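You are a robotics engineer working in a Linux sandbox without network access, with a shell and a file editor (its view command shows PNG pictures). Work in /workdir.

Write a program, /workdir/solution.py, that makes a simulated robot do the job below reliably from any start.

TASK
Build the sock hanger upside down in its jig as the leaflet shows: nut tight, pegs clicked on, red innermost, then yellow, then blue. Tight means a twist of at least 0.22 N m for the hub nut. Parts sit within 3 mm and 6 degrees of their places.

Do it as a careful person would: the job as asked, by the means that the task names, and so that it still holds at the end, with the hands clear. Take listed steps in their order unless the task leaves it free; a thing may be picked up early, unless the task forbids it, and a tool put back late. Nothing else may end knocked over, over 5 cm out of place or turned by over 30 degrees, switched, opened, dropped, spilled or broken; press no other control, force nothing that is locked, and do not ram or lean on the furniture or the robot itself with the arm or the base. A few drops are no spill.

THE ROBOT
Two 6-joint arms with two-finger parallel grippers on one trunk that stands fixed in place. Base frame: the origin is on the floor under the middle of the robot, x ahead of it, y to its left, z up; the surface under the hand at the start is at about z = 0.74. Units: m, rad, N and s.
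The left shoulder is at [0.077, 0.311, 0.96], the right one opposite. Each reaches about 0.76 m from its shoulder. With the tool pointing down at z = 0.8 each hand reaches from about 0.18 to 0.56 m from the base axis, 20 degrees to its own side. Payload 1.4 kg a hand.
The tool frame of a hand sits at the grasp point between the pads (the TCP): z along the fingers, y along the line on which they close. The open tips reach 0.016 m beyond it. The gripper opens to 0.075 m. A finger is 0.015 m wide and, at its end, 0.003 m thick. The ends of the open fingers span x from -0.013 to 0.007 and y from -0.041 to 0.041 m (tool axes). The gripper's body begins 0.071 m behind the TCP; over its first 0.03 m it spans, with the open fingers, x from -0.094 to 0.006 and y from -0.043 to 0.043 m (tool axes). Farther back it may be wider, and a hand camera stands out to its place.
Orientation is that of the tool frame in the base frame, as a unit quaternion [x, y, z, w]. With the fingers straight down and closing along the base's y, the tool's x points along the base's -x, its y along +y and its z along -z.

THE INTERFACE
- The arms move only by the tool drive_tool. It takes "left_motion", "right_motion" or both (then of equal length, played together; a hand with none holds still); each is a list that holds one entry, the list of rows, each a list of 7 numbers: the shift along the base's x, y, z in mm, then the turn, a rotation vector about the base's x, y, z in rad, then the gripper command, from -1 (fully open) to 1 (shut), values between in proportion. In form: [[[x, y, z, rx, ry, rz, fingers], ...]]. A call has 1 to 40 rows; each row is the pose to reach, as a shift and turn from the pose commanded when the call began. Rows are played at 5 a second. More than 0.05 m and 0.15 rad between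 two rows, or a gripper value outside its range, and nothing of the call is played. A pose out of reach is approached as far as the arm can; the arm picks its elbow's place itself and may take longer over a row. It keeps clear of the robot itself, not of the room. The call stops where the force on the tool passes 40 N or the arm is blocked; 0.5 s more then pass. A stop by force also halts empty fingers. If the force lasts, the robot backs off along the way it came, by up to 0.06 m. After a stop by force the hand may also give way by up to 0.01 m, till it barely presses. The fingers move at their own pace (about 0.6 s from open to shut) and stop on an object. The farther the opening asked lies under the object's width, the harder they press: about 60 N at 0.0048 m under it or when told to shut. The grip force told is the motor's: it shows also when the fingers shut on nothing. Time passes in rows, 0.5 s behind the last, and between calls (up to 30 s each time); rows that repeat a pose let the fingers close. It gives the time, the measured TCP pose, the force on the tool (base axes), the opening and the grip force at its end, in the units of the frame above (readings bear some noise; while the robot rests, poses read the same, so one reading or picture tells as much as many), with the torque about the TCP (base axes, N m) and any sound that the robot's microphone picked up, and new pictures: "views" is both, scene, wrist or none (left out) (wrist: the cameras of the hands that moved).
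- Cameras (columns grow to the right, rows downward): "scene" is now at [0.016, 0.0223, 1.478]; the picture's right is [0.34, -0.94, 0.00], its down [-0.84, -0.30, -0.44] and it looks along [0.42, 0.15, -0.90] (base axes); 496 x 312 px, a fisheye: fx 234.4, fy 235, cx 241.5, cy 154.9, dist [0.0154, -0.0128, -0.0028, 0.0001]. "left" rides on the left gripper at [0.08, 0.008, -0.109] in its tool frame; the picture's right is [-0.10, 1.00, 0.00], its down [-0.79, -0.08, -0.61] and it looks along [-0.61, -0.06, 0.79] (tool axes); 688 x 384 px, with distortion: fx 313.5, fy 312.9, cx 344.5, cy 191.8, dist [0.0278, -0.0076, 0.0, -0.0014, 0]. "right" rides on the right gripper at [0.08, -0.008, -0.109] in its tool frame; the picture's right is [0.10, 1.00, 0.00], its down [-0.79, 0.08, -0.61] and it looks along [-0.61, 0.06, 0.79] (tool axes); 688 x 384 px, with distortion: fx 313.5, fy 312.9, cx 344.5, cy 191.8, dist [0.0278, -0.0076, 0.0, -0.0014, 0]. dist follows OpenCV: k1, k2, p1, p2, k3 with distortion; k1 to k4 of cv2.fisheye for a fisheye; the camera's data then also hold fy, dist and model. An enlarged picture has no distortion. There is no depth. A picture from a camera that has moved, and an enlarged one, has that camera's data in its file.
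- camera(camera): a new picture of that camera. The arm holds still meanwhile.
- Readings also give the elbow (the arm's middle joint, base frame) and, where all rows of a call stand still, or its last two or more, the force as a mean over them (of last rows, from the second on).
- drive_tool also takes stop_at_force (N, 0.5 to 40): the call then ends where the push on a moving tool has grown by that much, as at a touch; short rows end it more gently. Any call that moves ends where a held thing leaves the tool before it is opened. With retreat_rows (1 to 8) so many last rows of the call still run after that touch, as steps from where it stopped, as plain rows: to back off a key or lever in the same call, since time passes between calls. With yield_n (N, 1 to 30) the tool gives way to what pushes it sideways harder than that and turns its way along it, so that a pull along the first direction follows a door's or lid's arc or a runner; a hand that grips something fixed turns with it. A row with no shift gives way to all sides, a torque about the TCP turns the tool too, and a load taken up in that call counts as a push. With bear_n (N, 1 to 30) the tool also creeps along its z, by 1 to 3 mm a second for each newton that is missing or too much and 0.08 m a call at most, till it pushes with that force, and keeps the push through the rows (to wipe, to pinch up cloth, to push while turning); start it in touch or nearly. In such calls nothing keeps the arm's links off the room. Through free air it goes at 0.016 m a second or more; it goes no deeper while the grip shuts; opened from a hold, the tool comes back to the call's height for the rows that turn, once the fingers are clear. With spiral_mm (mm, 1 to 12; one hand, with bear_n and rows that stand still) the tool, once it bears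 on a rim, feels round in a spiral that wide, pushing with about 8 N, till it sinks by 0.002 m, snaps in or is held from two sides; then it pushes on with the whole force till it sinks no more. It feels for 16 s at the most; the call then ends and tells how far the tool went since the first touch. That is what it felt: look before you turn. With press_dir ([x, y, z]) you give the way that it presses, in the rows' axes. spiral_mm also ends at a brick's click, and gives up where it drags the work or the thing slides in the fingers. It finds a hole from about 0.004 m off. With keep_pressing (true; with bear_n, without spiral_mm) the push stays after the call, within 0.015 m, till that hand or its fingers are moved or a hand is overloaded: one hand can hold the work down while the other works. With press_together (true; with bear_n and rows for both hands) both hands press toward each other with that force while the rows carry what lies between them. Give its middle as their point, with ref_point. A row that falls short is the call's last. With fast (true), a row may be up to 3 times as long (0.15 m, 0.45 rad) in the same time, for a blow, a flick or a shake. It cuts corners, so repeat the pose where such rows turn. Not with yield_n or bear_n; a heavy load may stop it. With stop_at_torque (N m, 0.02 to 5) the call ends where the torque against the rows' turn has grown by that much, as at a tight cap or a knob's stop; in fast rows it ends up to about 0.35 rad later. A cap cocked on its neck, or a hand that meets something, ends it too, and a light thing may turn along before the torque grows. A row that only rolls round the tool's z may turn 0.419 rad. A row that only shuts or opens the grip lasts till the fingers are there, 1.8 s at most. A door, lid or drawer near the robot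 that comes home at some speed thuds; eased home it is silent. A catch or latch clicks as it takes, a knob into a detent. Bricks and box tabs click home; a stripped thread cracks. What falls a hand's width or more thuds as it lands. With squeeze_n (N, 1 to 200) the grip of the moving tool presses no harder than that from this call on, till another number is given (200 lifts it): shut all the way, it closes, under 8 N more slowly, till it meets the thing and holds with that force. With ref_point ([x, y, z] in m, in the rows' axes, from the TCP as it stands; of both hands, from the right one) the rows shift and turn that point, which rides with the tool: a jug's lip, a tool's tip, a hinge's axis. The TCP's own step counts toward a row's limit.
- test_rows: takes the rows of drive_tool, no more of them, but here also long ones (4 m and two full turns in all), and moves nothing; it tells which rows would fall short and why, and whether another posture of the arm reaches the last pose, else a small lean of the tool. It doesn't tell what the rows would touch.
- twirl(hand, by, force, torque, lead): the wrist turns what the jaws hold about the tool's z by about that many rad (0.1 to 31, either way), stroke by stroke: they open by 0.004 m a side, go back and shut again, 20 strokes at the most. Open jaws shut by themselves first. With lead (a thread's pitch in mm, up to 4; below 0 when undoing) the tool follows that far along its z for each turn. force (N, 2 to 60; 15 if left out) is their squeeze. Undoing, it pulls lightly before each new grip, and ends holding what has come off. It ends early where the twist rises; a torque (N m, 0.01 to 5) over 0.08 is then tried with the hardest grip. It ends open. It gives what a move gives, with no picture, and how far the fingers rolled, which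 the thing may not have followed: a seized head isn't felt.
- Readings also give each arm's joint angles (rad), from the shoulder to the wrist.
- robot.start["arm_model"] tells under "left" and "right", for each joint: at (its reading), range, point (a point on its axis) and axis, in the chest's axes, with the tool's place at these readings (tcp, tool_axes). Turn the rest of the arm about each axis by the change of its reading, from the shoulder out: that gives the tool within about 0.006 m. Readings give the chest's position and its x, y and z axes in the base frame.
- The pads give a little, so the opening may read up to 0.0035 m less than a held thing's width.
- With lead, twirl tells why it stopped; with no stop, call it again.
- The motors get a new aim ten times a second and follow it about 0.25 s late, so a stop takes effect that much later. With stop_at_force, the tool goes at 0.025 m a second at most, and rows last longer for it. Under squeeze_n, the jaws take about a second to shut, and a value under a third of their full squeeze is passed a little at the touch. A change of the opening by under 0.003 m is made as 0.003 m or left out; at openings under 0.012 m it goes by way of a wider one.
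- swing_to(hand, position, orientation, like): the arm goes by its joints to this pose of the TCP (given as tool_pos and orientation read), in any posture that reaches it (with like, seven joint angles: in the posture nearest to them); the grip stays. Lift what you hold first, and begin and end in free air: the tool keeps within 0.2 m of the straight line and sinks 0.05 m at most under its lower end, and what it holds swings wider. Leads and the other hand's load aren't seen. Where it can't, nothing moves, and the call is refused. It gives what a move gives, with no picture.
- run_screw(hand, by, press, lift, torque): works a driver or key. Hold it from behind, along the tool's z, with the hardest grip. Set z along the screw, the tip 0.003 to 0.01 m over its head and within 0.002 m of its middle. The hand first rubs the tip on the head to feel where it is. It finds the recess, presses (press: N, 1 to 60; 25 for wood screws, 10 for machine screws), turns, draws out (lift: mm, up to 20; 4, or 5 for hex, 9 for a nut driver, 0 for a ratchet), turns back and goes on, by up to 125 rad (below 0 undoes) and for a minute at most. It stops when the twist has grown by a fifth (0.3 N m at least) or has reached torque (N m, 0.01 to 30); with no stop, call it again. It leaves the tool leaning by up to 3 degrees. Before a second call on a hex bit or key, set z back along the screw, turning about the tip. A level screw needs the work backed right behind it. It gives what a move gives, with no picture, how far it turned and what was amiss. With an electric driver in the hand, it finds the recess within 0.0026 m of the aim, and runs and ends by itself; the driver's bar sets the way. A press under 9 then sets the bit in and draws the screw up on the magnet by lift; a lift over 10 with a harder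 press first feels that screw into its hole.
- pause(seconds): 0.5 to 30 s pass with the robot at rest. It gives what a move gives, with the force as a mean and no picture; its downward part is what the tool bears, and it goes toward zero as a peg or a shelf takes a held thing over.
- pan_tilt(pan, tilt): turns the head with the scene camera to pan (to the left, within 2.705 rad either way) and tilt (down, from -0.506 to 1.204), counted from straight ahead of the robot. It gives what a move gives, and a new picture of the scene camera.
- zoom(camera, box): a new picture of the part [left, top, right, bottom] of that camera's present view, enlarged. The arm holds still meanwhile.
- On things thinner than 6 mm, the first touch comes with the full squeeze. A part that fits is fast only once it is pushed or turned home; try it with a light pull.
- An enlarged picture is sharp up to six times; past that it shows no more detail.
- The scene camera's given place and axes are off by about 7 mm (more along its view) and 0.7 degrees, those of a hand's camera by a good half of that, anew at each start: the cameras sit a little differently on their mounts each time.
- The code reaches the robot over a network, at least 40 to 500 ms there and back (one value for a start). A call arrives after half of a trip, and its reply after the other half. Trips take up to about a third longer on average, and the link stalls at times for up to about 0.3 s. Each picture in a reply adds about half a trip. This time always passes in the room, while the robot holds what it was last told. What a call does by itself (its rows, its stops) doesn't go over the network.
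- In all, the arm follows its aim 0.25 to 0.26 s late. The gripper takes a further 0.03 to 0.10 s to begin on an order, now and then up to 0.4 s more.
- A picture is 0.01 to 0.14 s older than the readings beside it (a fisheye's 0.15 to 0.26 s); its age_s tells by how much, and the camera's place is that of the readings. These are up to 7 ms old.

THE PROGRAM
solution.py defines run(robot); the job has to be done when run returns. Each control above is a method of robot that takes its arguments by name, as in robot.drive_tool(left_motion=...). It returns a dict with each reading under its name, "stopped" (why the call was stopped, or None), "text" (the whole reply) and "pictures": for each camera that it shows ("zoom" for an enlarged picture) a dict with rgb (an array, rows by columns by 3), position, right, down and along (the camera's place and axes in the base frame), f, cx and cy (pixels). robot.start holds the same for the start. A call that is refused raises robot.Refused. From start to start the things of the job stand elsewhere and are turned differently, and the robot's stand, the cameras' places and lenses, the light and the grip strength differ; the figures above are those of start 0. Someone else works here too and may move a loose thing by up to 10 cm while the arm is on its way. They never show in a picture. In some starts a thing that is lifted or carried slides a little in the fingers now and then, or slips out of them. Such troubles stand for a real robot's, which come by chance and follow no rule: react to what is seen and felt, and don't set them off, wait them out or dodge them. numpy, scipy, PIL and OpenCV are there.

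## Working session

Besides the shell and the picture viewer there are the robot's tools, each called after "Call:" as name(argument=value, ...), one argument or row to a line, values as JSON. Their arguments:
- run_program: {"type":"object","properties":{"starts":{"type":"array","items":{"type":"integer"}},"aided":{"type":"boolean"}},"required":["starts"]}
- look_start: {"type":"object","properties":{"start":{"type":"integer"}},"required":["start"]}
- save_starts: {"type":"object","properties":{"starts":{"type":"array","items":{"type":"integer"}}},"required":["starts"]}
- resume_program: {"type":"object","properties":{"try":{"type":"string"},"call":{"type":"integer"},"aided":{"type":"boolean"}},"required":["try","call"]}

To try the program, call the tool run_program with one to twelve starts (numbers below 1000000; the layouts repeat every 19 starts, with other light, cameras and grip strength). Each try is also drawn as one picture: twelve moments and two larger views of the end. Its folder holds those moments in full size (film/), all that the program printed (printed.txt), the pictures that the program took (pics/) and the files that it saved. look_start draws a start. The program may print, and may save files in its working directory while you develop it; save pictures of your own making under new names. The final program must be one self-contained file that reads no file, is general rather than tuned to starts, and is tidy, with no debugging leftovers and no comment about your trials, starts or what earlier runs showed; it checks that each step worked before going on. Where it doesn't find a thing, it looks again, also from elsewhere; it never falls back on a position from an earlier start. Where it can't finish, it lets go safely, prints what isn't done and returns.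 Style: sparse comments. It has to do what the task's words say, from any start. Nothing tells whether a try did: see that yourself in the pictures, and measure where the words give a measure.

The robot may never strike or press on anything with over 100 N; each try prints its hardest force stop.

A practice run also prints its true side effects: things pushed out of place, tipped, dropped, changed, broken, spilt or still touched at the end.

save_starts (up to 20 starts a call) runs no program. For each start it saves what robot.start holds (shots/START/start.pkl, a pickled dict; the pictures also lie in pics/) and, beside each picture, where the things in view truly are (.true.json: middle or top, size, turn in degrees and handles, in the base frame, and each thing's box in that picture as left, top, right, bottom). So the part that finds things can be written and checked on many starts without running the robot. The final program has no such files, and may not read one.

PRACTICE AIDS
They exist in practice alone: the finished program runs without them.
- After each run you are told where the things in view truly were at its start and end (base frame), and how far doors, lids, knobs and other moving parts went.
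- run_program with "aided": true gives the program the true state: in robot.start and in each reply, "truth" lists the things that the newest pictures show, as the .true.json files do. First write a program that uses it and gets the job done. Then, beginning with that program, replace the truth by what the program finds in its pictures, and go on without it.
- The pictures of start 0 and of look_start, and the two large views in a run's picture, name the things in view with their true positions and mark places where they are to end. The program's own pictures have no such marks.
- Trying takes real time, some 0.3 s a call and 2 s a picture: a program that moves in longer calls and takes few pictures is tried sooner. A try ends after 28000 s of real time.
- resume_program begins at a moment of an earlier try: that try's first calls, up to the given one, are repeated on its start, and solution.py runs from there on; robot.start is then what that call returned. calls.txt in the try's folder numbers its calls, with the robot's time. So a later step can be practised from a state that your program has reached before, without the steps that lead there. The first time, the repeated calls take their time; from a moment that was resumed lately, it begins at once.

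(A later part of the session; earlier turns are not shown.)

```bash
cd /workdir && sed -n 80,347p src/d_hand.py
```

```text
    def __init__(self, robot, side):
        self.robot, self.side = robot, side
        self.chain = Chain(robot.start, side)
        self.x = np.zeros(36)
        self.x[self.PLAY] = 0.002
        self.P = np.diag(np.r_[0.012, 0.015, 0.015, 0.045, 0.04, 0.04, [self.LOCAL_SD] * 6, [0.002] * 6, [0.04] * 6,
                               [0.001] * 3, [0.008] * 3, 0.01, 0.01, 0.004, 0.004, 0.004, 0.012] ** 2)
        self.side_of_play = np.zeros(6)
        self.lead = np.array([[7, 24, 14, 16, 14, 13], [-7, -23, -21, -15, -14, -14]]) * 1e-3
        self.q = self.chain.at.copy()
        self.read(robot.start)
        self.aim = self.q.copy()
        self.grip, self.held = -1.0, None
        first = Picture(robot.start['pictures'][side])
        self.optics = np.array([first.w, first.h]), first.f, first.c
        self.lens = self.told_lens = inv(self.reading) @ first.told

    def read(self, reply):
        side = self.side
        self.reply = reply  # DEBUG
        self.snaps += 'snap' in reply['text']
        self.opening = reply[side + '_opening']
        self.force = np.array(reply[side + '_force'])  # DEBUG
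        self.arrive(pose(reply[side + '_tool_pos'], Rotation.from_quat(reply[side + '_orientation']).as_matrix()),
                    np.array(reply[side + '_joint angles'])[JOINTS])

    def arrive(self, reading, q):
        """Takes over a reading of the tool, with the coarser one of the joints."""
        T, J = self.chain.jacobian(q)
        miss = np.r_[reading[:3, 3] - T[:3, 3], rotvec(reading @ inv(T))]
        weight = np.repeat([30., 0.7], 3)
        self.reading, self.before = reading, self.q
        self.q = q + np.linalg.solve((J.T * weight) @ J + np.eye(6), (J.T * weight) @ miss)
        moved = self.q - self.before
        self.side_of_play = np.clip(self.side_of_play - moved / 0.003, -1, 1)
        keep = np.ones(36)
        keep[self.LOCAL] = np.exp(-np.abs(moved) / 0.1 - np.abs(moved).max() / 0.5 - 0.02)
        self.x *= keep
        self.P = self.P * np.outer(keep, keep) + np.diag((1 - keep ** 2) * self.LOCAL_SD ** 2)

    def moments(self, q):
        T, points, axes = self.chain.forward(q)
        return (np.cross(apply(T, [-0.04, 0, -0.09]) - points, -UP) * axes).sum(1)

    def bent(self, q):
        x = self.x
        return x[self.OFFSET] + x[self.LOCAL] + x[self.PLAY] * self.side_of_play + x[self.SAG] * self.moments(q)

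    def flange(self):
        return self.lens @ twist(self.x[self.MOUNT]) @ inv(self.lens)

    def tool(self, q=None):
        """Where the fingers truly are."""
        q = self.q if q is None else q
        return twist(self.x[self.BASE]) @ self.chain.forward(q + self.bent(q))[0] @ self.flange()

    def solve(self, goal, seed=None, slack=0.04):
        q = self.chain.inverse(inv(twist(self.x[self.BASE])) @ goal @ inv(self.flange()), seed)
        if q is None:
            return None
        q = q - self.bent(q - self.bent(q))
        return q if self.chain.slack(q) >= slack else None

    def camera(self):
        """The camera's pose, and its derivatives by the calibration."""
        T = self.tool() @ self.lens
        _, points, axes = self.chain.forward(self.q + self.bent(self.q))
        into = adjoint(inv(T))
        J = into @ np.vstack([np.cross(points, axes).T, axes.T])
        return T, np.hstack([J, J, J * self.side_of_play, J * self.moments(self.q), np.eye(6), into])

    def camera_spread(self):
        H = self.camera()[1]
        return H @ self.P @ H.T + spread(0.1, 0.1, 0.1, 0.02, 0.02, 0.02)

    def learn(self, seen, cov):
        """Takes over a camera pose that was fitted with camera_spread() as its prior."""
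        prior = self.camera_spread()
        gain = self.P @ self.camera()[1].T @ np.linalg.inv(prior)
        for _ in range(3):
            self.x += gain @ untwist(inv(self.camera()[0]) @ seen)
        self.P -= gain @ (prior - cov) @ gain.T
        self.P = (self.P + self.P.T) / 2

    def parts(self, opening=None):
        half = (self.opening if opening is None else opening) / 2
        return [(FINGERS[s], shift(y=s * half)) for s in (1, -1)] + [(PALM, np.eye(4))]

    def picture(self, around=None, zoom=1.0):
        """The whole view once the arm has settled, or an enlargement around a point of the camera's frame."""
        if around is None:
            for _ in range(3):
                picture = Picture(self.robot.camera(camera=self.side)['pictures'][self.side])
                reading = picture.told @ inv(self.told_lens)
                if np.linalg.norm(reading[:3, 3] - self.reading[:3, 3]) < 0.6 * MM:
                    break
                log('  CREPT', mmdeg(untwist(inv(self.reading) @ reading)))  # DEBUG
                self.arrive(reading, self.q)
            return picture
        size, f, c = self.optics
        half = size / 2 / zoom
        centre = np.clip(around[:2] / around[2] * f + c, half, size - half)
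        corners = [int(v) for v in (*np.ceil(centre - half), *(centre + half))]
        return Picture(self.robot.zoom(camera=self.side, box=corners)['pictures']['zoom'])

    # ------------------------------------------------------------ moving

    def play(self, aims, **options):
        """Plays joint aims as rows; returns why the robot stopped, or None."""
        steps, last, T0 = [], self.aim, self.chain.forward(self.aim)[0]
        for q in aims:
            q = np.clip(q, self.chain.low + 0.004, self.chain.high - 0.004)
            T = self.chain.forward(q)[0]
            n = 1 + int(max(np.linalg.norm(T[:3, 3] - T0[:3, 3]) / 0.044, np.linalg.norm(rotvec(T @ inv(T0))) / 0.135))
            steps += [last + (q - last) * (k + 1) / n for k in range(n)]
            last, T0 = q, T
        for k in range(0, len(steps), 40):
            T0 = self.chain.forward(self.aim)[0]
            poses = [self.chain.forward(q)[0] for q in steps[k:k + 40]]
            rows = [[*((T[:3, 3] - T0[:3, 3]) / MM).tolist(), *rotvec(T @ inv(T0)).tolist(), self.grip] for T in poses]
            reply = self.robot.drive_tool(**{self.side + '_motion': [rows]}, views='none', **options)
            self.read(reply)
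            self.aim = steps[k:k + 40][-1]
            trace(self, steps[k:k + 40], options)  # DEBUG
            if reply['stopped'] or SHORT in reply['text']:
                log('STOP', reply['stopped'], [l for l in reply['text'].split('\n') if 'reach' in l])  # DEBUG
                self.rest_here()
                self.check_load()
                return reply['stopped'] or SHORT
            self.check_load()
        return None

    def check_load(self):
        if self.held and self.opening < min(self.held.grasp.width / 3, 5 * MM):
            name, self.held = self.held.name, None
            raise Lost(f'the {name} slipped out of the fingers')

    def rest_here(self):
        """A stop of either arm leaves both with aims of their own; this gives one a known aim again."""
        self.aim = np.clip(self.q, self.chain.low + 0.01, self.chain.high - 0.01)
        T = self.chain.forward(self.aim)[0]
        try:
            self.read(self.robot.swing_to(hand=self.side, position=T[:3, 3].tolist(), like=np.insert(self.aim, 2, 0).tolist(),
                                          orientation=Rotation.from_matrix(T[:3, :3]).as_quat().tolist()))
        except self.robot.Refused:
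            log('swing refused')  # DEBUG
            pass

    def leading(self, way):
        """What to add to an aim so that friction lets the joints arrive: they go the way given, or stay."""
        return np.where(way > 0, self.lead[0], np.where(way < 0, self.lead[1], self.lead.mean(0)))

    def follow(self, path, pace=0.035, push=None, **options):
        """Goes along joint way points, pace metres to a row, slower at both ends; a push at the TCP lasts."""
        path = np.array([self.q] + list(path))
        length = np.r_[0, np.cumsum(np.linalg.norm(np.diff(path, axis=0) * JOINT_LEVERS, axis=1) + 1e-9)]
        n = max(2, int(np.ceil(length[-1] / pace)) + 2)
        speed = np.minimum(np.minimum(np.arange(n) + 1.5, np.arange(n)[::-1] + 1.0), 3)
        at = np.cumsum(speed) / speed.sum() * length[-1]
        qs = np.array([np.interp(at, length, column) for column in path.T]).T
        aims, way, anchor = [], np.zeros(6), self.q.copy()
        for q in qs:
            going = np.abs(q - anchor) > 0.003
            way[going], anchor[going] = np.sign(q - anchor)[going], q[going]
            aims.append(q + self.leading(way) + (0 if push is None else self.pressing(q, self.tool(q)[:3, 3], push)))
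        if push is not None:
            return self.play(aims + aims[-1:], **options)
        stopped = self.play(aims + [aims[-1], qs[-1] + self.leading(0 * way)], **options)
        if stopped == SHORT and np.linalg.norm((qs[-1] - self.q) * JOINT_LEVERS) < 0.012:
            return None
        if not stopped and length[-1] > 0.06:
            sure = np.abs(qs[-1] - qs[-3]) > 0.01
            for j in np.flatnonzero(sure):
                self.lead[int(way[j] < 0), j] += 0.25 * np.clip(qs[-1, j] - self.q[j], -0.008, 0.008)
        return stopped

    def line(self, *goals, step=0.01):
        """Joint way points of straight moves of the tool, or None."""
        q, path = self.q, []
        for start, goal in zip((self.tool(),) + goals, goals):
            change = untwist(inv(start) @ goal)
            n = 1 + int(max(np.linalg.norm(change[:3]) / step, np.linalg.norm(change[3:]) / 0.1))
            for k in range(n):
                q = self.solve(start @ twist(change * (k + 1) / n), q, slack=-0.02)
                if q is None:
                    return None
                path.append(q)
        return path

    def shifted(self, q, by):
        """A joint pose with the tool shifted by about so much; it may lean differently."""
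        goal, weight = self.chain.forward(q)[0][:3, 3] + by, np.repeat([1, 0.02], 3)[:, None]
        for part in (0.5, 1, 1):
            T, J = self.chain.jacobian(q)
            q = q + part * np.linalg.solve(J.T @ (J * weight) + 0.003 * np.eye(6), J[:3].T @ (goal - T[:3, 3]))
            q = np.clip(q, self.chain.low + 0.02, self.chain.high - 0.02)
        return q

    def align(self, point, goal, tolerance, tries=14):
        """Brings a frame that rides on the tool to the goal, moving the fewest joints that will do.

        The tolerances are mm along, and degrees about, the goal's axes."""
        scale = 1 / (np.array(tolerance) * np.repeat([MM, DEG], 3))
        scatter = np.array([1.2, 4, 4, 2, 1.5, 1.5]) * 1e-3
        extra = np.zeros((2, 6))
        for attempt in range(tries + 1):
            T = self.tool() @ point
            miss = -untwist(inv(goal) @ T) * scale
            if np.abs(miss).max() < 1 or attempt == tries:
                break
            J = self.chain.jacobian(self.q + self.bent(self.q), apply(inv(twist(self.x[self.BASE])), T[:3, 3]))[1]
            J = np.vstack([goal[:3, :3].T @ J[:3], goal[:3, :3].T @ J[3:]]) * scale[:, None]
            best = None
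            for subset in SUBSETS[1:]:
                A = J[:, subset]
                change = np.linalg.solve(A.T @ A + 100 * np.eye(subset.sum()), A.T @ miss)
                cost = ((miss - A @ change) ** 2).sum() + ((A * scatter[subset]) ** 2).sum() * 0.35
                if best is None or cost < best[0]:
                    best = cost, subset, change
            change = np.zeros(6)
            change[best[1]] = best[2]
            way, down = np.sign(change), (change < 0) * 1
            slack = np.abs(self.x[self.PLAY] * (self.side_of_play + way))
            aim = self.q + change + way * slack
            push = self.leading(way) + way * extra[down, range(6)]
            rest = self.leading(0 * way)
            settling = 3 if self.q[2] < 1 else 1
            if self.play([aim + rest + 0.8 * (push - rest), aim + push, aim + push] + [aim + rest] * settling):
                return False
            short = np.clip((aim - self.q) * way, -0.004, 0.004)
            stuck = best[1] & (np.abs(self.q - self.before) < 0.0006)
            extra[down, range(6)] += np.where(stuck, 0.12 * np.abs(push - rest), 0.5 * short)
            extra = np.minimum(extra, 0.012)
        self.nudges = attempt  # DEBUG
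        return np.abs(miss).max() < 1.5

    def sinking(self, point):
        """The way that a point goes, for each metre that it sinks, when only the shoulder moves; and the shoulder's turn."""
        way = self.chain.jacobian(self.q + self.bent(self.q), apply(inv(twist(self.x[self.BASE])), point))[1][:3, 1]
        return way / -way[2], 1 / -way[2]

    def pressing(self, q, point, force):
        """What to add to an aim so that the arm pushes with a force at a point."""
        J = self.chain.jacobian(q + self.bent(q), apply(inv(twist(self.x[self.BASE])), point))[1]
        return J[:3].T @ force / STIFFNESS

    def relax(self):
        self.play([self.q + self.leading(np.zeros(6))] * 2)

    def push(self, goal, point, force, rows=5, hold=2):
        """Goes straight to the goal while a push at a point grows to the force; the push lasts."""
        path = self.line(goal, step=0.004)
        if path is None:
            raise Trouble('a pose is out of reach')
        change = path[-1] - self.q
        lead = self.leading(np.where(np.abs(change) > 0.004, change, 0))
        first, load = self.aim - self.q, self.pressing(path[-1], point, force)
        qs = np.array([self.q] + path)
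        aims = []
        for part in np.linspace(0, 1, max(rows, len(path)) + 1)[1:]:
            q = np.array([np.interp(part, np.linspace(0, 1, len(qs)), column) for column in qs.T])
            aims.append(q + lead + (first - lead) * (1 - part) ** 2 + load * part)
        return self.play(aims + aims[-1:] * hold)

    def set_grip(self, opening, **options):
        self.grip = float(np.clip(1 - 2 * opening / FULL_OPEN, -1, 1))
        return self.play([self.aim] * 2, **options)
```

```bash
cd /workdir && cat src/j_job.py
```

```text
# ---------------------------------------------------------------- planning the moves

class Seat:
    """How a part goes on: its mouth engages so many mm above its place, and the hand comes in from `rise` mm above."""

    def __init__(self, mouth, lift, rise, tolerance, doubt):
        self.mouth, self.lift, self.rise = np.array(mouth) * MM, lift * MM, rise * MM
        self.tolerance, self.doubt = np.array(tolerance), spread(*doubt)


SEATS = {HOOK: Seat((0, 0, -63), 63, 80, (1.2, 0.7, 2.5, 1, 1.5, 1), (0.8, 0.6, 0.15, 0.2, 0.2, 1)),
         HUB: Seat((0, 0, 0), 28, 44, (0.45, 0.45, 2, 1, 1, 0.8), (0.7, 0.7, 0.15, 0.3, 0.3, 2)),
         ARM: Seat((ARM_HOLE, 0, 0), 10, 28, (0.5, 0.5, 2, 1.2, 0.8, 0.5), (0.5, 0.6, 0.15, 0.4, 0.1, 0.3)),
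         NUT: Seat((0, 0, 0), 12, 30, (0.45, 0.45, 2, 0.8, 0.8, 10), (0.5, 0.5, 0.3, 0.3, 0.3, 1)),
         PEG: Seat((0, 0, 0), 9, 26, (0.5, 0.5, 2, 1.2, 1.2, 1.5), (0.5, 0.5, 0.3, 0.5, 0.5, 2))}
Way = namedtuple('Way', 'cost away which')


def cheapest(options):
    return min(options, key=lambda option: option[0])


class Planner(Seeker):
    def __init__(self, robot):
        super().__init__(robot)
        self.tried, self.target = Counter(), None

    def holds(self, model, makeshift=False):
        return list(product(self.hands, GRASPS[model] + MAKESHIFTS.get(model, []) * makeshift))

    def stations(self, room, model, poses, holds, rise=0.03):
        """The best way for each hand and grasp that can serve one of the poses."""
        found = {}
        for hand, grasp in holds:
            ways = [Way(way[0] + 12 * self.screened(T, T @ grasp.T @ hand.lens), way[1], k)
                    for k, T in enumerate(poses) for way in [station(hand, room, T, grasp, model, rise)] if way]
            if ways:
                found[hand, grasp] = cheapest(ways)
        return found

    def screened(self, T, camera):
        """How much of a part's foot the pegs on the hanger hide from a camera."""
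        marks = apply(inv(camera) @ T, np.vstack([circle(9, z, n=6) for z in (5, 25)]) * MM)
        return 1 - unhidden(marks, [(PEG, inv(camera) @ t.T) for t in self.things if t.fixed and t.model is PEG]).mean()

    def puts(self, room, model, poses):
        ways = self.stations(room, model, poses, self.holds(model), SEATS[model].rise)
        return {hold: way for hold, way in ways.items() if way.cost < cheapest(ways.values()).cost + 5}

    def picks(self, thing, makeshift=False, without=()):
        ways = self.stations(self.room(thing, *without), thing.model, alike(thing.model, thing.T), self.holds(thing.model, makeshift))
        return {hold: way._replace(cost=way.cost + hold[1].cost + 0.5 * self.tried[hold] ** 2) for hold, way in ways.items()}

    def blind(self, hand, grasp, model):
        """Whether the hand's camera misses the mouth of a part that is held this way."""
        back = inv(grasp.T @ hand.lens)
        X = apply(back, [SEATS[model].mouth - 0.004 * UP])
        return abs(X[0, 1] / X[0, 2]) > 0.58 or not unhidden(X, [(m, back @ grasp.T @ T) for m, T in hand.parts(grasp.width)])[0]

    def choose(self, things, puts):
        """Pairs things with places, whose stations are given; returns the next thing, place, hold and pick, or None."""
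        picks = [self.picks(t) for t in things]
        costs, holds = np.full((len(picks), len(puts)), 50.0), {}
        for (i, pick), (j, put) in product(enumerate(picks), enumerate(puts)):
            for hold in filter(put.get, pick):
                cost = pick[hold].cost + put[hold].cost + 0.7 * self.blind(*hold, things[i].model)
                if cost < costs[i, j]:
                    costs[i, j], holds[i, j] = cost, hold
        pairs = [p for p in zip(*linear_sum_assignment(costs)) if p in holds]
        if not pairs:
            return None
        i, j = min(pairs, key=lambda p: (holds[p][0] is not self.active, -costs[p]))
        return things[i], j, holds[i, j], picks[i][holds[i, j]]

    def take(self, thing, hold, way):
        thing.T = alike(thing.model, thing.T)[way.which]
        self.tried[hold] += 1
        self.target = thing
        self.use(hold[0])
        self.pick(hold[0], thing, hold[1])

    def free_spots(self, model, rest, room, count):
        """Bare spots of the table for a part that rests this way, each with a cost for what stands around it."""
        for x, y, yaw in self.rng.uniform((0.22, -0.55, 0), (0.56, 0.55, 2 * np.pi), (count, 3)):
            spot = flat(x, y, TABLE, yaw)
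            outline = apply(spot @ rest, SKINS[model]) * [1, 1, 0] + (TABLE + 1.4 * WIDE) * UP
            if outline[:, 0].min() > 0.21 and room.depth(outline, WIDE) < 0 \
                    and outside(self.laid_out, outline).max() < 0.04 and outside(self.table, outline).max() < -0.04:
                around = circle(model.radius + 0.04, TABLE + 0.028, *outline.mean(0)[:2], 12)
                yield spot, 5 * np.mean([room.depth(X[None], WIDE) > 0 for X in around])

    def layovers(self, model, room, picks, rest, shun):
        """Spots to which one of the picks can bring a part: each with its cost, hold and way."""
        holds = sorted((hold for hold in picks if hold[1].seated.clears(rest)), key=lambda hold: picks[hold].cost)[:40]
        for spot, crowding in self.free_spots(model, rest, room, 2500 if holds else 0):
            if not shun or np.linalg.norm(spot[:2, 3] - shun.T[:2, 3]) > 0.16:
                ways = self.stations(room, model, alike(model, spot @ rest), {(hand, grasp.seated) for hand, grasp in holds})
                options = [(picks[hold].cost + way.cost + crowding, spot, hold, way)
                           for hold in holds for way in [ways.get((hold[0], hold[1].seated))] if way]
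                if options:
                    yield cheapest(options)

    def detour(self, thing, puts, shun=None):
        """Lays a thing down so that it can be taken to one of the places, or else be stood up by a further move."""
        model, room, picks, rests = thing.model, self.room(thing), self.picks(thing, True), releases(thing.kind)
        direct = {h: min(put[h].cost for put in puts if h in put) for h in self.holds(model) if any(h in put for put in puts)}
        upright, options = rests[0][1], []
        for rest, settled in rests:
            onward = direct if settled is upright or model is HOOK else \
                {h: 25 for h in self.holds(model, True) if any(h[1].seated.clears(T) for T, end in rests if end is upright)}
            holds, good = [h for h in onward if h[1].clears(settled)], 0
            for cost, spot, hold, way in islice(self.layovers(model, room, picks, rest, shun), 150 if holds else 12):
                then = [pick.cost + h[1].cost + onward[h] for h, pick in self.stations(room, model, alike(model, spot @ settled), holds).items()]
                cost += 2 * (rest is not settled) + (min(then) + 3 / len(then) if then else 50 * (not shun))
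                options.append((cost, hold, alike(model, spot @ rest)[way.which], way.away, spot @ settled))
                good += bool(then)
                if good > 12:
                    break
        if not options:
            return False
        cost, hold, T, away, settled = cheapest(options)
        log('DETOUR', thing.name, hold[0].side, round(cost, 1), T[:3, 3] / MM, 'lean', lean_of(T) / DEG, len(options), 'at', hold[1].T[:3, 3] / MM, 'way', hold[1].T[:3, 2], round(hold[1].cost, 1))  # DEBUG
        self.take(thing, hold, picks[hold])
        self.lay_down(hold[0], T, away)
        thing.T = settled
        return True

    def make_room(self, thing):
        """Moves one of the loose parts that keep the hands from a thing."""
        spot = apply(thing.T, thing.model.centre)
        others = [t for t in self.things if t is not thing and not t.fixed and t.model is not RACK
                  and np.linalg.norm(t.T[:2, 3] - spot[:2]) < 0.1 + t.model.radius]
        groups = (group for n in range(len(others)) for group in combinations(others, n + 1) if self.picks(thing, True, group))
        return any(self.detour(other, [], shun=thing) for other in next(groups, ()))

    def put_aside(self, hand):
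        """Lays down what the hand holds, however it sits in the fingers."""
        thing, room, options = hand.held, self.room(), []
        thing.grasp = Grasp(inv(thing.in_hand), thing.grasp.width / MM, 10)
        fingers = apply(thing.grasp.T, hand_skin(thing.grasp.opening))
        for (rest, settled), tipping in product(releases(thing.kind), (0, 0.2, 0.4, 0.6)):
            for spot, crowding in self.free_spots(thing.model, rest, room, 700):
                T = spot @ rest @ turn(*self.rng.normal(0, tipping, 3))
                low = apply(T, SKINS[thing.model])[:, 2].min()
                drop = max(0, low - apply(T, fingers)[:, 2].min() + 1.5 * MM)
                T = shift(z=TABLE - low + drop) @ T
                way = station(hand, room, T, thing.grasp, thing.model)
                if way:
                    askew, far = np.linalg.norm(T[2, :3] - settled[2, :3]), np.linalg.norm(T[:2, 3] - hand.tool()[:2, 3])
                    options.append((way[0] + crowding + 6 * askew + 2 * lean_of(settled) + 200 * drop + 2 * far, T, way[1]))
        if not options:
            raise Trouble(f'there is no place to lay the {thing.name} down')
        log('ASIDE', thing.name, cheapest(options)[0], cheapest(options)[1][:3, 2:].T, len(options))  # DEBUG
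        self.lay_down(hand, *cheapest(options)[1:])


# ---------------------------------------------------------------- the job

HOOK_LEVEL, HUB_LEVEL, ARM_LEVEL, TOP_LEVEL = (TABLE + z * MM for z in (78, 83, 87, 99))
LEVELS = {HOOK: HOOK_LEVEL, HUB: HUB_LEVEL, ARM: ARM_LEVEL, NUT: TOP_LEVEL}
PITCH = 1.25 * MM
NUT_TWIST = 0.42
HOPS = [(0, 0)] * 2 + [p[:2] for p in circle(1.3, 0, n=5)] + [p[:2] for p in circle(2.4, 0, n=5)]


def quarter(k):
    return turn(z=k * np.pi / 2)


class Job(Planner):
    def prepare(self):
        for hand in self.hands:
            known = self.find_fingers(hand)
            hand.follow([PARKED])
            if not known:
                self.find_fingers(hand)
        self.first_survey()
        for hand in self.hands[::-1]:
            self.use(hand)
            self.calibrate(hand)
        if any(self.missing().values()):
            self.survey_again()

    # ------------------------------------------------------------ where the parts go

    def on_stem(self, z, yaw):
        return flat(*apply(self.named('hook', True)[0].T, [0, 0, 0.03])[:2], z, yaw)

    def arm_place(self, hub, k):
        cradle = apply(self.jig.T @ quarter(k), [0.16, 0, 0])
        pins = [apply(hub.T @ quarter(j), np.array([HUB_PIN, 0, 14]) * MM) for j in range(4)]
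        pin = min(pins, key=lambda p: np.linalg.norm(p - cradle))
        return flat(*pin[:2], ARM_LEVEL, np.arctan2(*(cradle - pin)[1::-1])) @ shift(x=-ARM_HOLE * MM)

    def peg_place(self, arm, stud, k):
        return flat(*apply(arm.T, np.array([stud, 0, 20]) * MM)[:2], TOP_LEVEL, yaw_of(arm.T)) @ quarter(k)

    def places(self, name):
        """For each place of such a part: the part under it, and functions that give its equivalent poses."""
        yaws = yaw_of(self.jig.T) + np.arange(4) * np.pi / 2
        if name == 'hook':
            return [(None, [partial(flat, *self.jig.T[:2, 3], HOOK_LEVEL, yaw) for yaw in yaws[::2]])]
        if name == 'hub':
            return [(hook, [partial(self.on_stem, HUB_LEVEL, yaw) for yaw in yaws]) for hook in self.named('hook', True)]
        if name == 'arm':
            return [(hub, [partial(self.arm_place, hub, k)]) for hub in self.named('hub', True) for k in range(4)]
        if name == 'nut':
            poses = [partial(self.on_stem, TOP_LEVEL, yaw_of(T)) for T in alike(NUT, np.eye(4))]
            return [(hook, poses) for hook in self.named('hook', True)]
        stud = STUDS[PEG_COLOURS.index(name.split()[0])]
        return [(arm, [partial(self.peg_place, arm, stud, k) for k in (0, 2)]) for arm in self.named('arm', True)]

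    # ------------------------------------------------------------ putting a part on

    def hanger(self):
        return [t for t in self.things if t.fixed and t.model in LEVELS]

    def relocate(self, part, T):
        for t in [t for t in self.things if t.stand is part] + [part]:
            t.T = T @ inv(part.T) @ t.T

    def line_up(self):
        """The hanger's parts shift within their play, but they lie level, and each arm hangs on its pin."""
        for part in self.hanger():
            T = flat(*part.T[:2, 3], LEVELS[part.model], yaw_of(part.T))
            if part.model is ARM:
                T = T @ shift(x=apply(inv(T), self.named('hub', True)[0].T[:3, 3])[0] + (HUB_PIN - ARM_HOLE) * MM)
            self.relocate(part, T)
            part.doubt = SEATS[part.model].doubt

    def look_at_seat(self, hand, base, close=None):
        """Measures the parts of the hanger; returns how well the base matched."""
        groups = {part: [t for t in self.things if part in (t, t.stand)] for part in self.hanger()}
        bodies = {part: Body([(t.model, inv(part.T) @ t.T) for t in group], part.T, part.doubt) for part, group in groups.items()}
        self.look(hand, list(bodies.values()), sum(groups.values(), []), close)
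        for part, body in bodies.items():
            if body.match > (0.45 if part is base else 0.6):
                self.relocate(part, body.T)
                part.doubt = body.post + 0.05 * SEATS[part.model].doubt
        return base and bodies[base].match

    def engage(self, hand, place, base, away):
        """Brings the held part's mouth onto what it goes on, and presses it home."""
        thing, room = hand.held, self.room()
        model, seat = thing.model, SEATS[thing.model]
        for attempt, hop in enumerate(HOPS):
            def aim(ease):
                if not station(hand, room, place(), Grasp(inv(thing.in_hand), thing.grasp.width / MM, 6), model, seat.rise, 0):
                    raise Trouble(f'the {thing.name} has slid too far in the fingers')
                return self.aim_at(hand, shift(*np.array(hop) * MM) @ place(), seat.mouth, seat.lift, (3 + ease) * MM, ease * seat.tolerance)

            self.line_up()
            spot = apply(shift(z=seat.lift) @ place(), seat.mouth)
            if attempt < 2:
                hover = pose(away) @ place()
                peep = attempt or model in (HUB, NUT)
                self.carry(hand, self.peephole(hand, hover, spot) if peep else hover)
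                self.look_at_seat(hand, base, apply(hand.tool(), [0, 0, 0.03]) if model is HOOK else spot if peep else None)
                if model is PEG:
                    self.line_up()
            aim(3)
            for _ in range(3):
                match = self.look_at_seat(hand, base, spot)
                if aim(1) < 4:
                    break
            self.sink(hand, place(), seat.mouth, seat.lift - 4 * MM)
            if self.click_on(hand, place()) if model is PEG else self.slide_on(hand, place()):
                return
            log('  MISSED')  # DEBUG
            self.back_off(hand, max(0.012, seat.lift + 6 * MM - self.height(hand, place(), seat.mouth)) * UP)
            if model is PEG and self.look_at_seat(hand, base, spot) < match - 0.3:
                # The hanger has risen with the peg, so that is on.
                log('  HANGER ROSE')  # DEBUG
                self.press(hand, place(), seat.mouth, 0, 7)
                return
        raise Trouble(f'the {thing.name} would not go on')

    def slide_on(self, hand, goal):
        model = hand.held.model
        seat = SEATS[model]
        sunk = seat.lift - self.press(hand, goal, seat.mouth, seat.lift - 6 * MM, 2)
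        if model is NUT:
            return sunk > 2.3 * MM
        return sunk > 3.5 * MM and self.press(hand, goal, seat.mouth, 0, 3) < 4.5 * MM

    def click_on(self, hand, goal):
        heard = hand.snaps
        for force, height in ((7, 3), (14, -2), (21, -2), (27, -2), (33, -2)):
            left = self.press(hand, goal, np.zeros(3), height * MM, force)
            aside = np.linalg.norm(self.offset(hand, goal)[:2])
            if hand.snaps > heard:
                return True
            if aside > 4 * MM or left > (5.5 if aside > 1.7 * MM else 7.9 if force < 10 else 6.5) * MM:
                break
        return False

    def sits(self, thing, goal):
        off = np.abs(untwist(inv(goal) @ thing.T)) / np.repeat([MM, DEG], 3)
        return (off < [3.5, 3.5, {HOOK: 4, NUT: 3.5}.get(thing.model, 2.2), 4.5, 4.5, 360 if thing.model is NUT else 6]).all()

    def check(self, hand, thing, goal):
        """Looks whether a part that has been let go sits in its place; in doubt, from other sides too."""
        centre, bodies, stands = apply(goal, thing.model.centre), [], [None]
        for q in stands:
            if q is not None:
                self.go(hand, q)
            body = Body(thing.model, goal, spread(1, 1, 2, 2, 2, 3))
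            self.look(hand, [body], [thing], centre)
            off, thing.T = untwist(inv(goal) @ body.T), body.T
            log('  PLACED', thing.name, mmdeg(off), round(body.match, 2), round(body.seen), truth(thing))  # DEBUG
            if body.match > 0.45 and self.sits(thing, goal):
                sure = SEATS[thing.model].doubt * 4
                thing.T, thing.fixed = goal @ twist(sure @ np.linalg.solve(sure + body.post, off) * [1, 1, 0, 0, 0, 1]), True
                return
            bodies.append(body)
            if q is None:
                stands += self.viewpoints(hand, goal[:3, 3] + 0.01 * UP, 0.22, 2)
        body = max(bodies, key=lambda b: b.match)
        thing.T = body.T
        raise (Trouble if body.match > 0.55 else Lost)(f'the {thing.name} does not sit in its place')

    def mount(self, name, places):
        model, things = KINDS[name].model, self.named(name, False)
        astray = [t for t in things if t.T[2, 3] > HOOK_LEVEL - 0.01]
        for thing, (_, poses) in product(astray, places):
            if model is not NUT and any(self.sits(thing, f()) for f in poses):
                thing.fixed = True
                return
        room = self.room(*astray)
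        goals = [[f() for f in poses] for _, poses in places]
        puts = [self.sweeps(room, poses) if model is NUT else self.puts(room, model, poses) for poses in goals]
        things = astray or things
        plan = self.choose(things, puts)
        if plan is None:
            self.target = things[0]
            if not (any(self.detour(thing, puts) for thing in things) or any(map(self.make_room, things))):
                raise Lost(f'the {name} lies where it cannot be taken')
            return
        thing, j, hold, pick = plan
        hand, put, (base, poses) = hold[0], puts[j][hold], places[j]
        first, span = put.which if model is NUT else (put.which, 0)
        place = poses[first]
        log('MOUNT', name, hand.side, 'from', thing.T[:2, 3] / MM, 'to', place()[:2, 3] / MM, 'costs %.1f %.1f' % (pick.cost, put.cost), 'at', hold[1].T[:3, 3] / MM, 'tilt', round(np.arccos(-hold[1].T[2, 2]) / DEG))  # DEBUG
        if model is NUT and astray and np.linalg.norm(thing.T[:2, 3] - place()[:2, 3]) < 3 * MM and lean_of(thing.T) < 5 * DEG:
            thing.T, thing.grasp = flat(*thing.T[:3, 3], yaw_of(place())), hold[1]
            self.use(hand)
            self.reach(hand, thing, thing.grasp)
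        else:
            self.take(thing, hold, pick)
            self.engage(hand, place, base, put.away)
            thing.fixed = model is PEG
            self.let_go(hand)
            self.tried[hold] -= 1
        if model is NUT:
            try:
                self.screw_down(hand, thing, yaw_of(place()), span)
            finally:
                hand.relax()
                hand.set_grip(thing.grasp.opening, squeeze_n=200)
        self.back_off(hand, 0.035 * UP)
        if thing.fixed:
            thing.T, thing.stand = place(), base
        else:
            self.check(hand, thing, place())

    # ------------------------------------------------------------ the nut

    def sweeps(self, room, poses):
        """Ways to work the nut; each tells at which pose its stroke begins, and how long that is."""
        found = {}
        for hand, grasp in self.holds(NUT):
            ways = [station(hand, room, T, grasp, NUT, SEATS[NUT].rise) for T in poses] * 2
            rolls = [way and hand.solve(T @ grasp.T)[5] for way, T in zip(ways, poses * 2)]
            options = [Way(max(w[0] for w in ways[k:k + n + 1]) + 20 / n, ways[k][1], (k, n * 2 * np.pi / len(poses)))
                       for k, n in product(range(len(poses)), range(3, 13))
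                       if all(ways[k:k + n + 1]) and np.abs(np.diff(rolls[k:k + n + 1])).max() < 1]
            if options:
                found[hand, grasp] = cheapest(options)
        return found

    def arc(self, hand, nut, yaws, drop=0.0):
        """Joint way points that take the fingers round the nut."""
        path, q = [], hand.q
        for yaw, z in np.linspace((yaws[0], 0), (yaws[1], -drop), 2 + int(abs(yaws[1] - yaws[0]) / 0.055)):
            q = hand.solve(flat(*nut.T[:3, 3] + z * UP, yaw) @ nut.grasp.T, q, slack=-0.02)
            if q is None:
                raise Trouble('a pose is out of reach')
            path.append(q)
        return path

    def come_round(self, hand, nut, yaw, span, to):
        """Opens the fingers, which stand somewhere on the stroke, and turns them to another yaw."""
        middle = yaw - span / 2
        now = middle + wrap(yaw_of(hand.tool() @ inv(nut.grasp.T)) - middle)
        log('  stroke', round((yaw - now) / DEG), 'opening', hand.opening, mmdeg(untwist(inv(flat(*nut.T[:3, 3], now)) @ hand.tool() @ inv(nut.grasp.T))))  # DEBUG
        hand.relax()
        hand.set_grip(nut.grasp.opening, squeeze_n=200)
        hand.follow(self.arc(hand, nut, (now, to)), 0.04)

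    def tighten(self, hand, nut, yaw, span):
        """Turns on in small steps with the hardest grip, till the wrist's give shows the twist."""
        hand.align(np.eye(4), flat(*nut.T[:3, 3], yaw) @ nut.grasp.T, (1, 1, 1.2, 1.5, 1.5, 5), 4)
        hand.set_grip(0)
        path = self.arc(hand, nut, (yaw, yaw - span))
        for before, q in zip(path, path[1:]):
            lead = hand.leading(np.where(np.abs(q - before) > 0.004, q - before, 0))
            hand.play([q + lead] * 2)
            torque = STIFFNESS[5] * abs(q[5] - hand.q[5])
            log('  twist', round(torque, 2), hand.reply[hand.side + '_wrist_torque'], hand.opening)  # DEBUG
            if torque > NUT_TWIST:
                return True
        return False

    def screw_down(self, hand, nut, yaw, span):
        nut.T = self.on_stem(min(nut.T[2, 3], TOP_LEVEL + 8 * MM), 0)
        last = np.inf
        for stroke in range(int(70 / span)):
            drop = min(PITCH * span / (2 * np.pi), nut.T[2, 3] - TOP_LEVEL)
            hand.set_grip(0, squeeze_n=14)
            stopped = hand.follow(self.arc(hand, nut, (yaw, yaw - span), drop), 0.033, push=-2.5 * UP, stop_at_torque=0.1)
            nut.T[2, 3] -= drop
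            self.come_round(hand, nut, yaw, span, yaw)
            if stopped or stroke % 3 == 0:
                body = Body(NUT, nut.T, spread(1, 1, 3, 2, 2, 1))
                self.look(hand, [body], [nut], nut.T[:3, 3])
                if body.match < 0.4 or lean_of(body.T) > 5 * DEG:
                    self.back_off(hand, 0.035 * UP)
                    raise Lost('the nut did not stay on the stem')
                z = body.T[2, 3]
                log('  nut z', round((z - TOP_LEVEL) / MM, 2), truth(nut))  # DEBUG
                nut.T = flat(*body.T[:2, 3], max(z, TOP_LEVEL), 0)
                if z < TOP_LEVEL + 3.5 * MM and (stopped or z > last - 0.3 * MM):
                    if self.tighten(hand, nut, yaw, min(span, 1.2)):
                        return
                    self.come_round(hand, nut, yaw, span, yaw)
                last = z
        raise Trouble('the nut does not get tight')

    # ------------------------------------------------------------ the whole of it

    def free_hand(self):
        """Returns whether something had to be laid down."""
        held = self.active and self.active.held
        if held:
            self.put_aside(self.active)
        return bool(held)

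    def mount_all(self, name):
        troubles = []
        for turns_left in range(PARTS[name] + 14, -1, -1):
            places = [(base, poses) for base, poses in self.places(name)
                      if all(np.linalg.norm(t.T[:2, 3] - poses[0]()[:2, 3]) > 0.01 for t in self.named(name, True))]
            if not places:
                return
            if not turns_left:
                raise Hopeless(troubles[-1] if troubles else f'a {name} could not be brought to its place')
            try:
                if self.free_hand() or troubles and isinstance(troubles[-1], Lost):
                    self.survey_again(self.target if len(troubles) % 2 == 0 else None)
                if not self.named(name, False):
                    self.survey_again()
                if not self.named(name, False):
                    raise Hopeless(f'no {name} was found')
                self.mount(name, places)
                troubles = []
            except Trouble as trouble:
                troubles.append(trouble)
                log('TROUBLE', type(trouble).__name__, trouble)  # DEBUG
            save(self, self.robot.calls)  # DEBUG

    def stand_clear(self):
        for _ in range(3):
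            try:
                self.free_hand()
                return self.use(None)
            except (Trouble, self.robot.Refused) as trouble:
                print(f'While clearing the hands: {trouble}.')


def run(robot):
    robot = Counted(robot)  # DEBUG
    job = Job(robot)
    try:
        job.prepare()
        save(job, robot.calls)  # DEBUG
        for name in PARTS:
            job.mount_all(name)
        print('The sock hanger is built.')
    except (Trouble, Hopeless, robot.Refused) as trouble:
        left = [f'{n - len(job.named(name, True))} x {name}' for name, n in PARTS.items() if len(job.named(name, True)) < n]
        print(f'Stopped because {trouble}. Not fitted: {", ".join(left)}.')
    job.stand_clear()
    last_look(job)  # DEBUG
```

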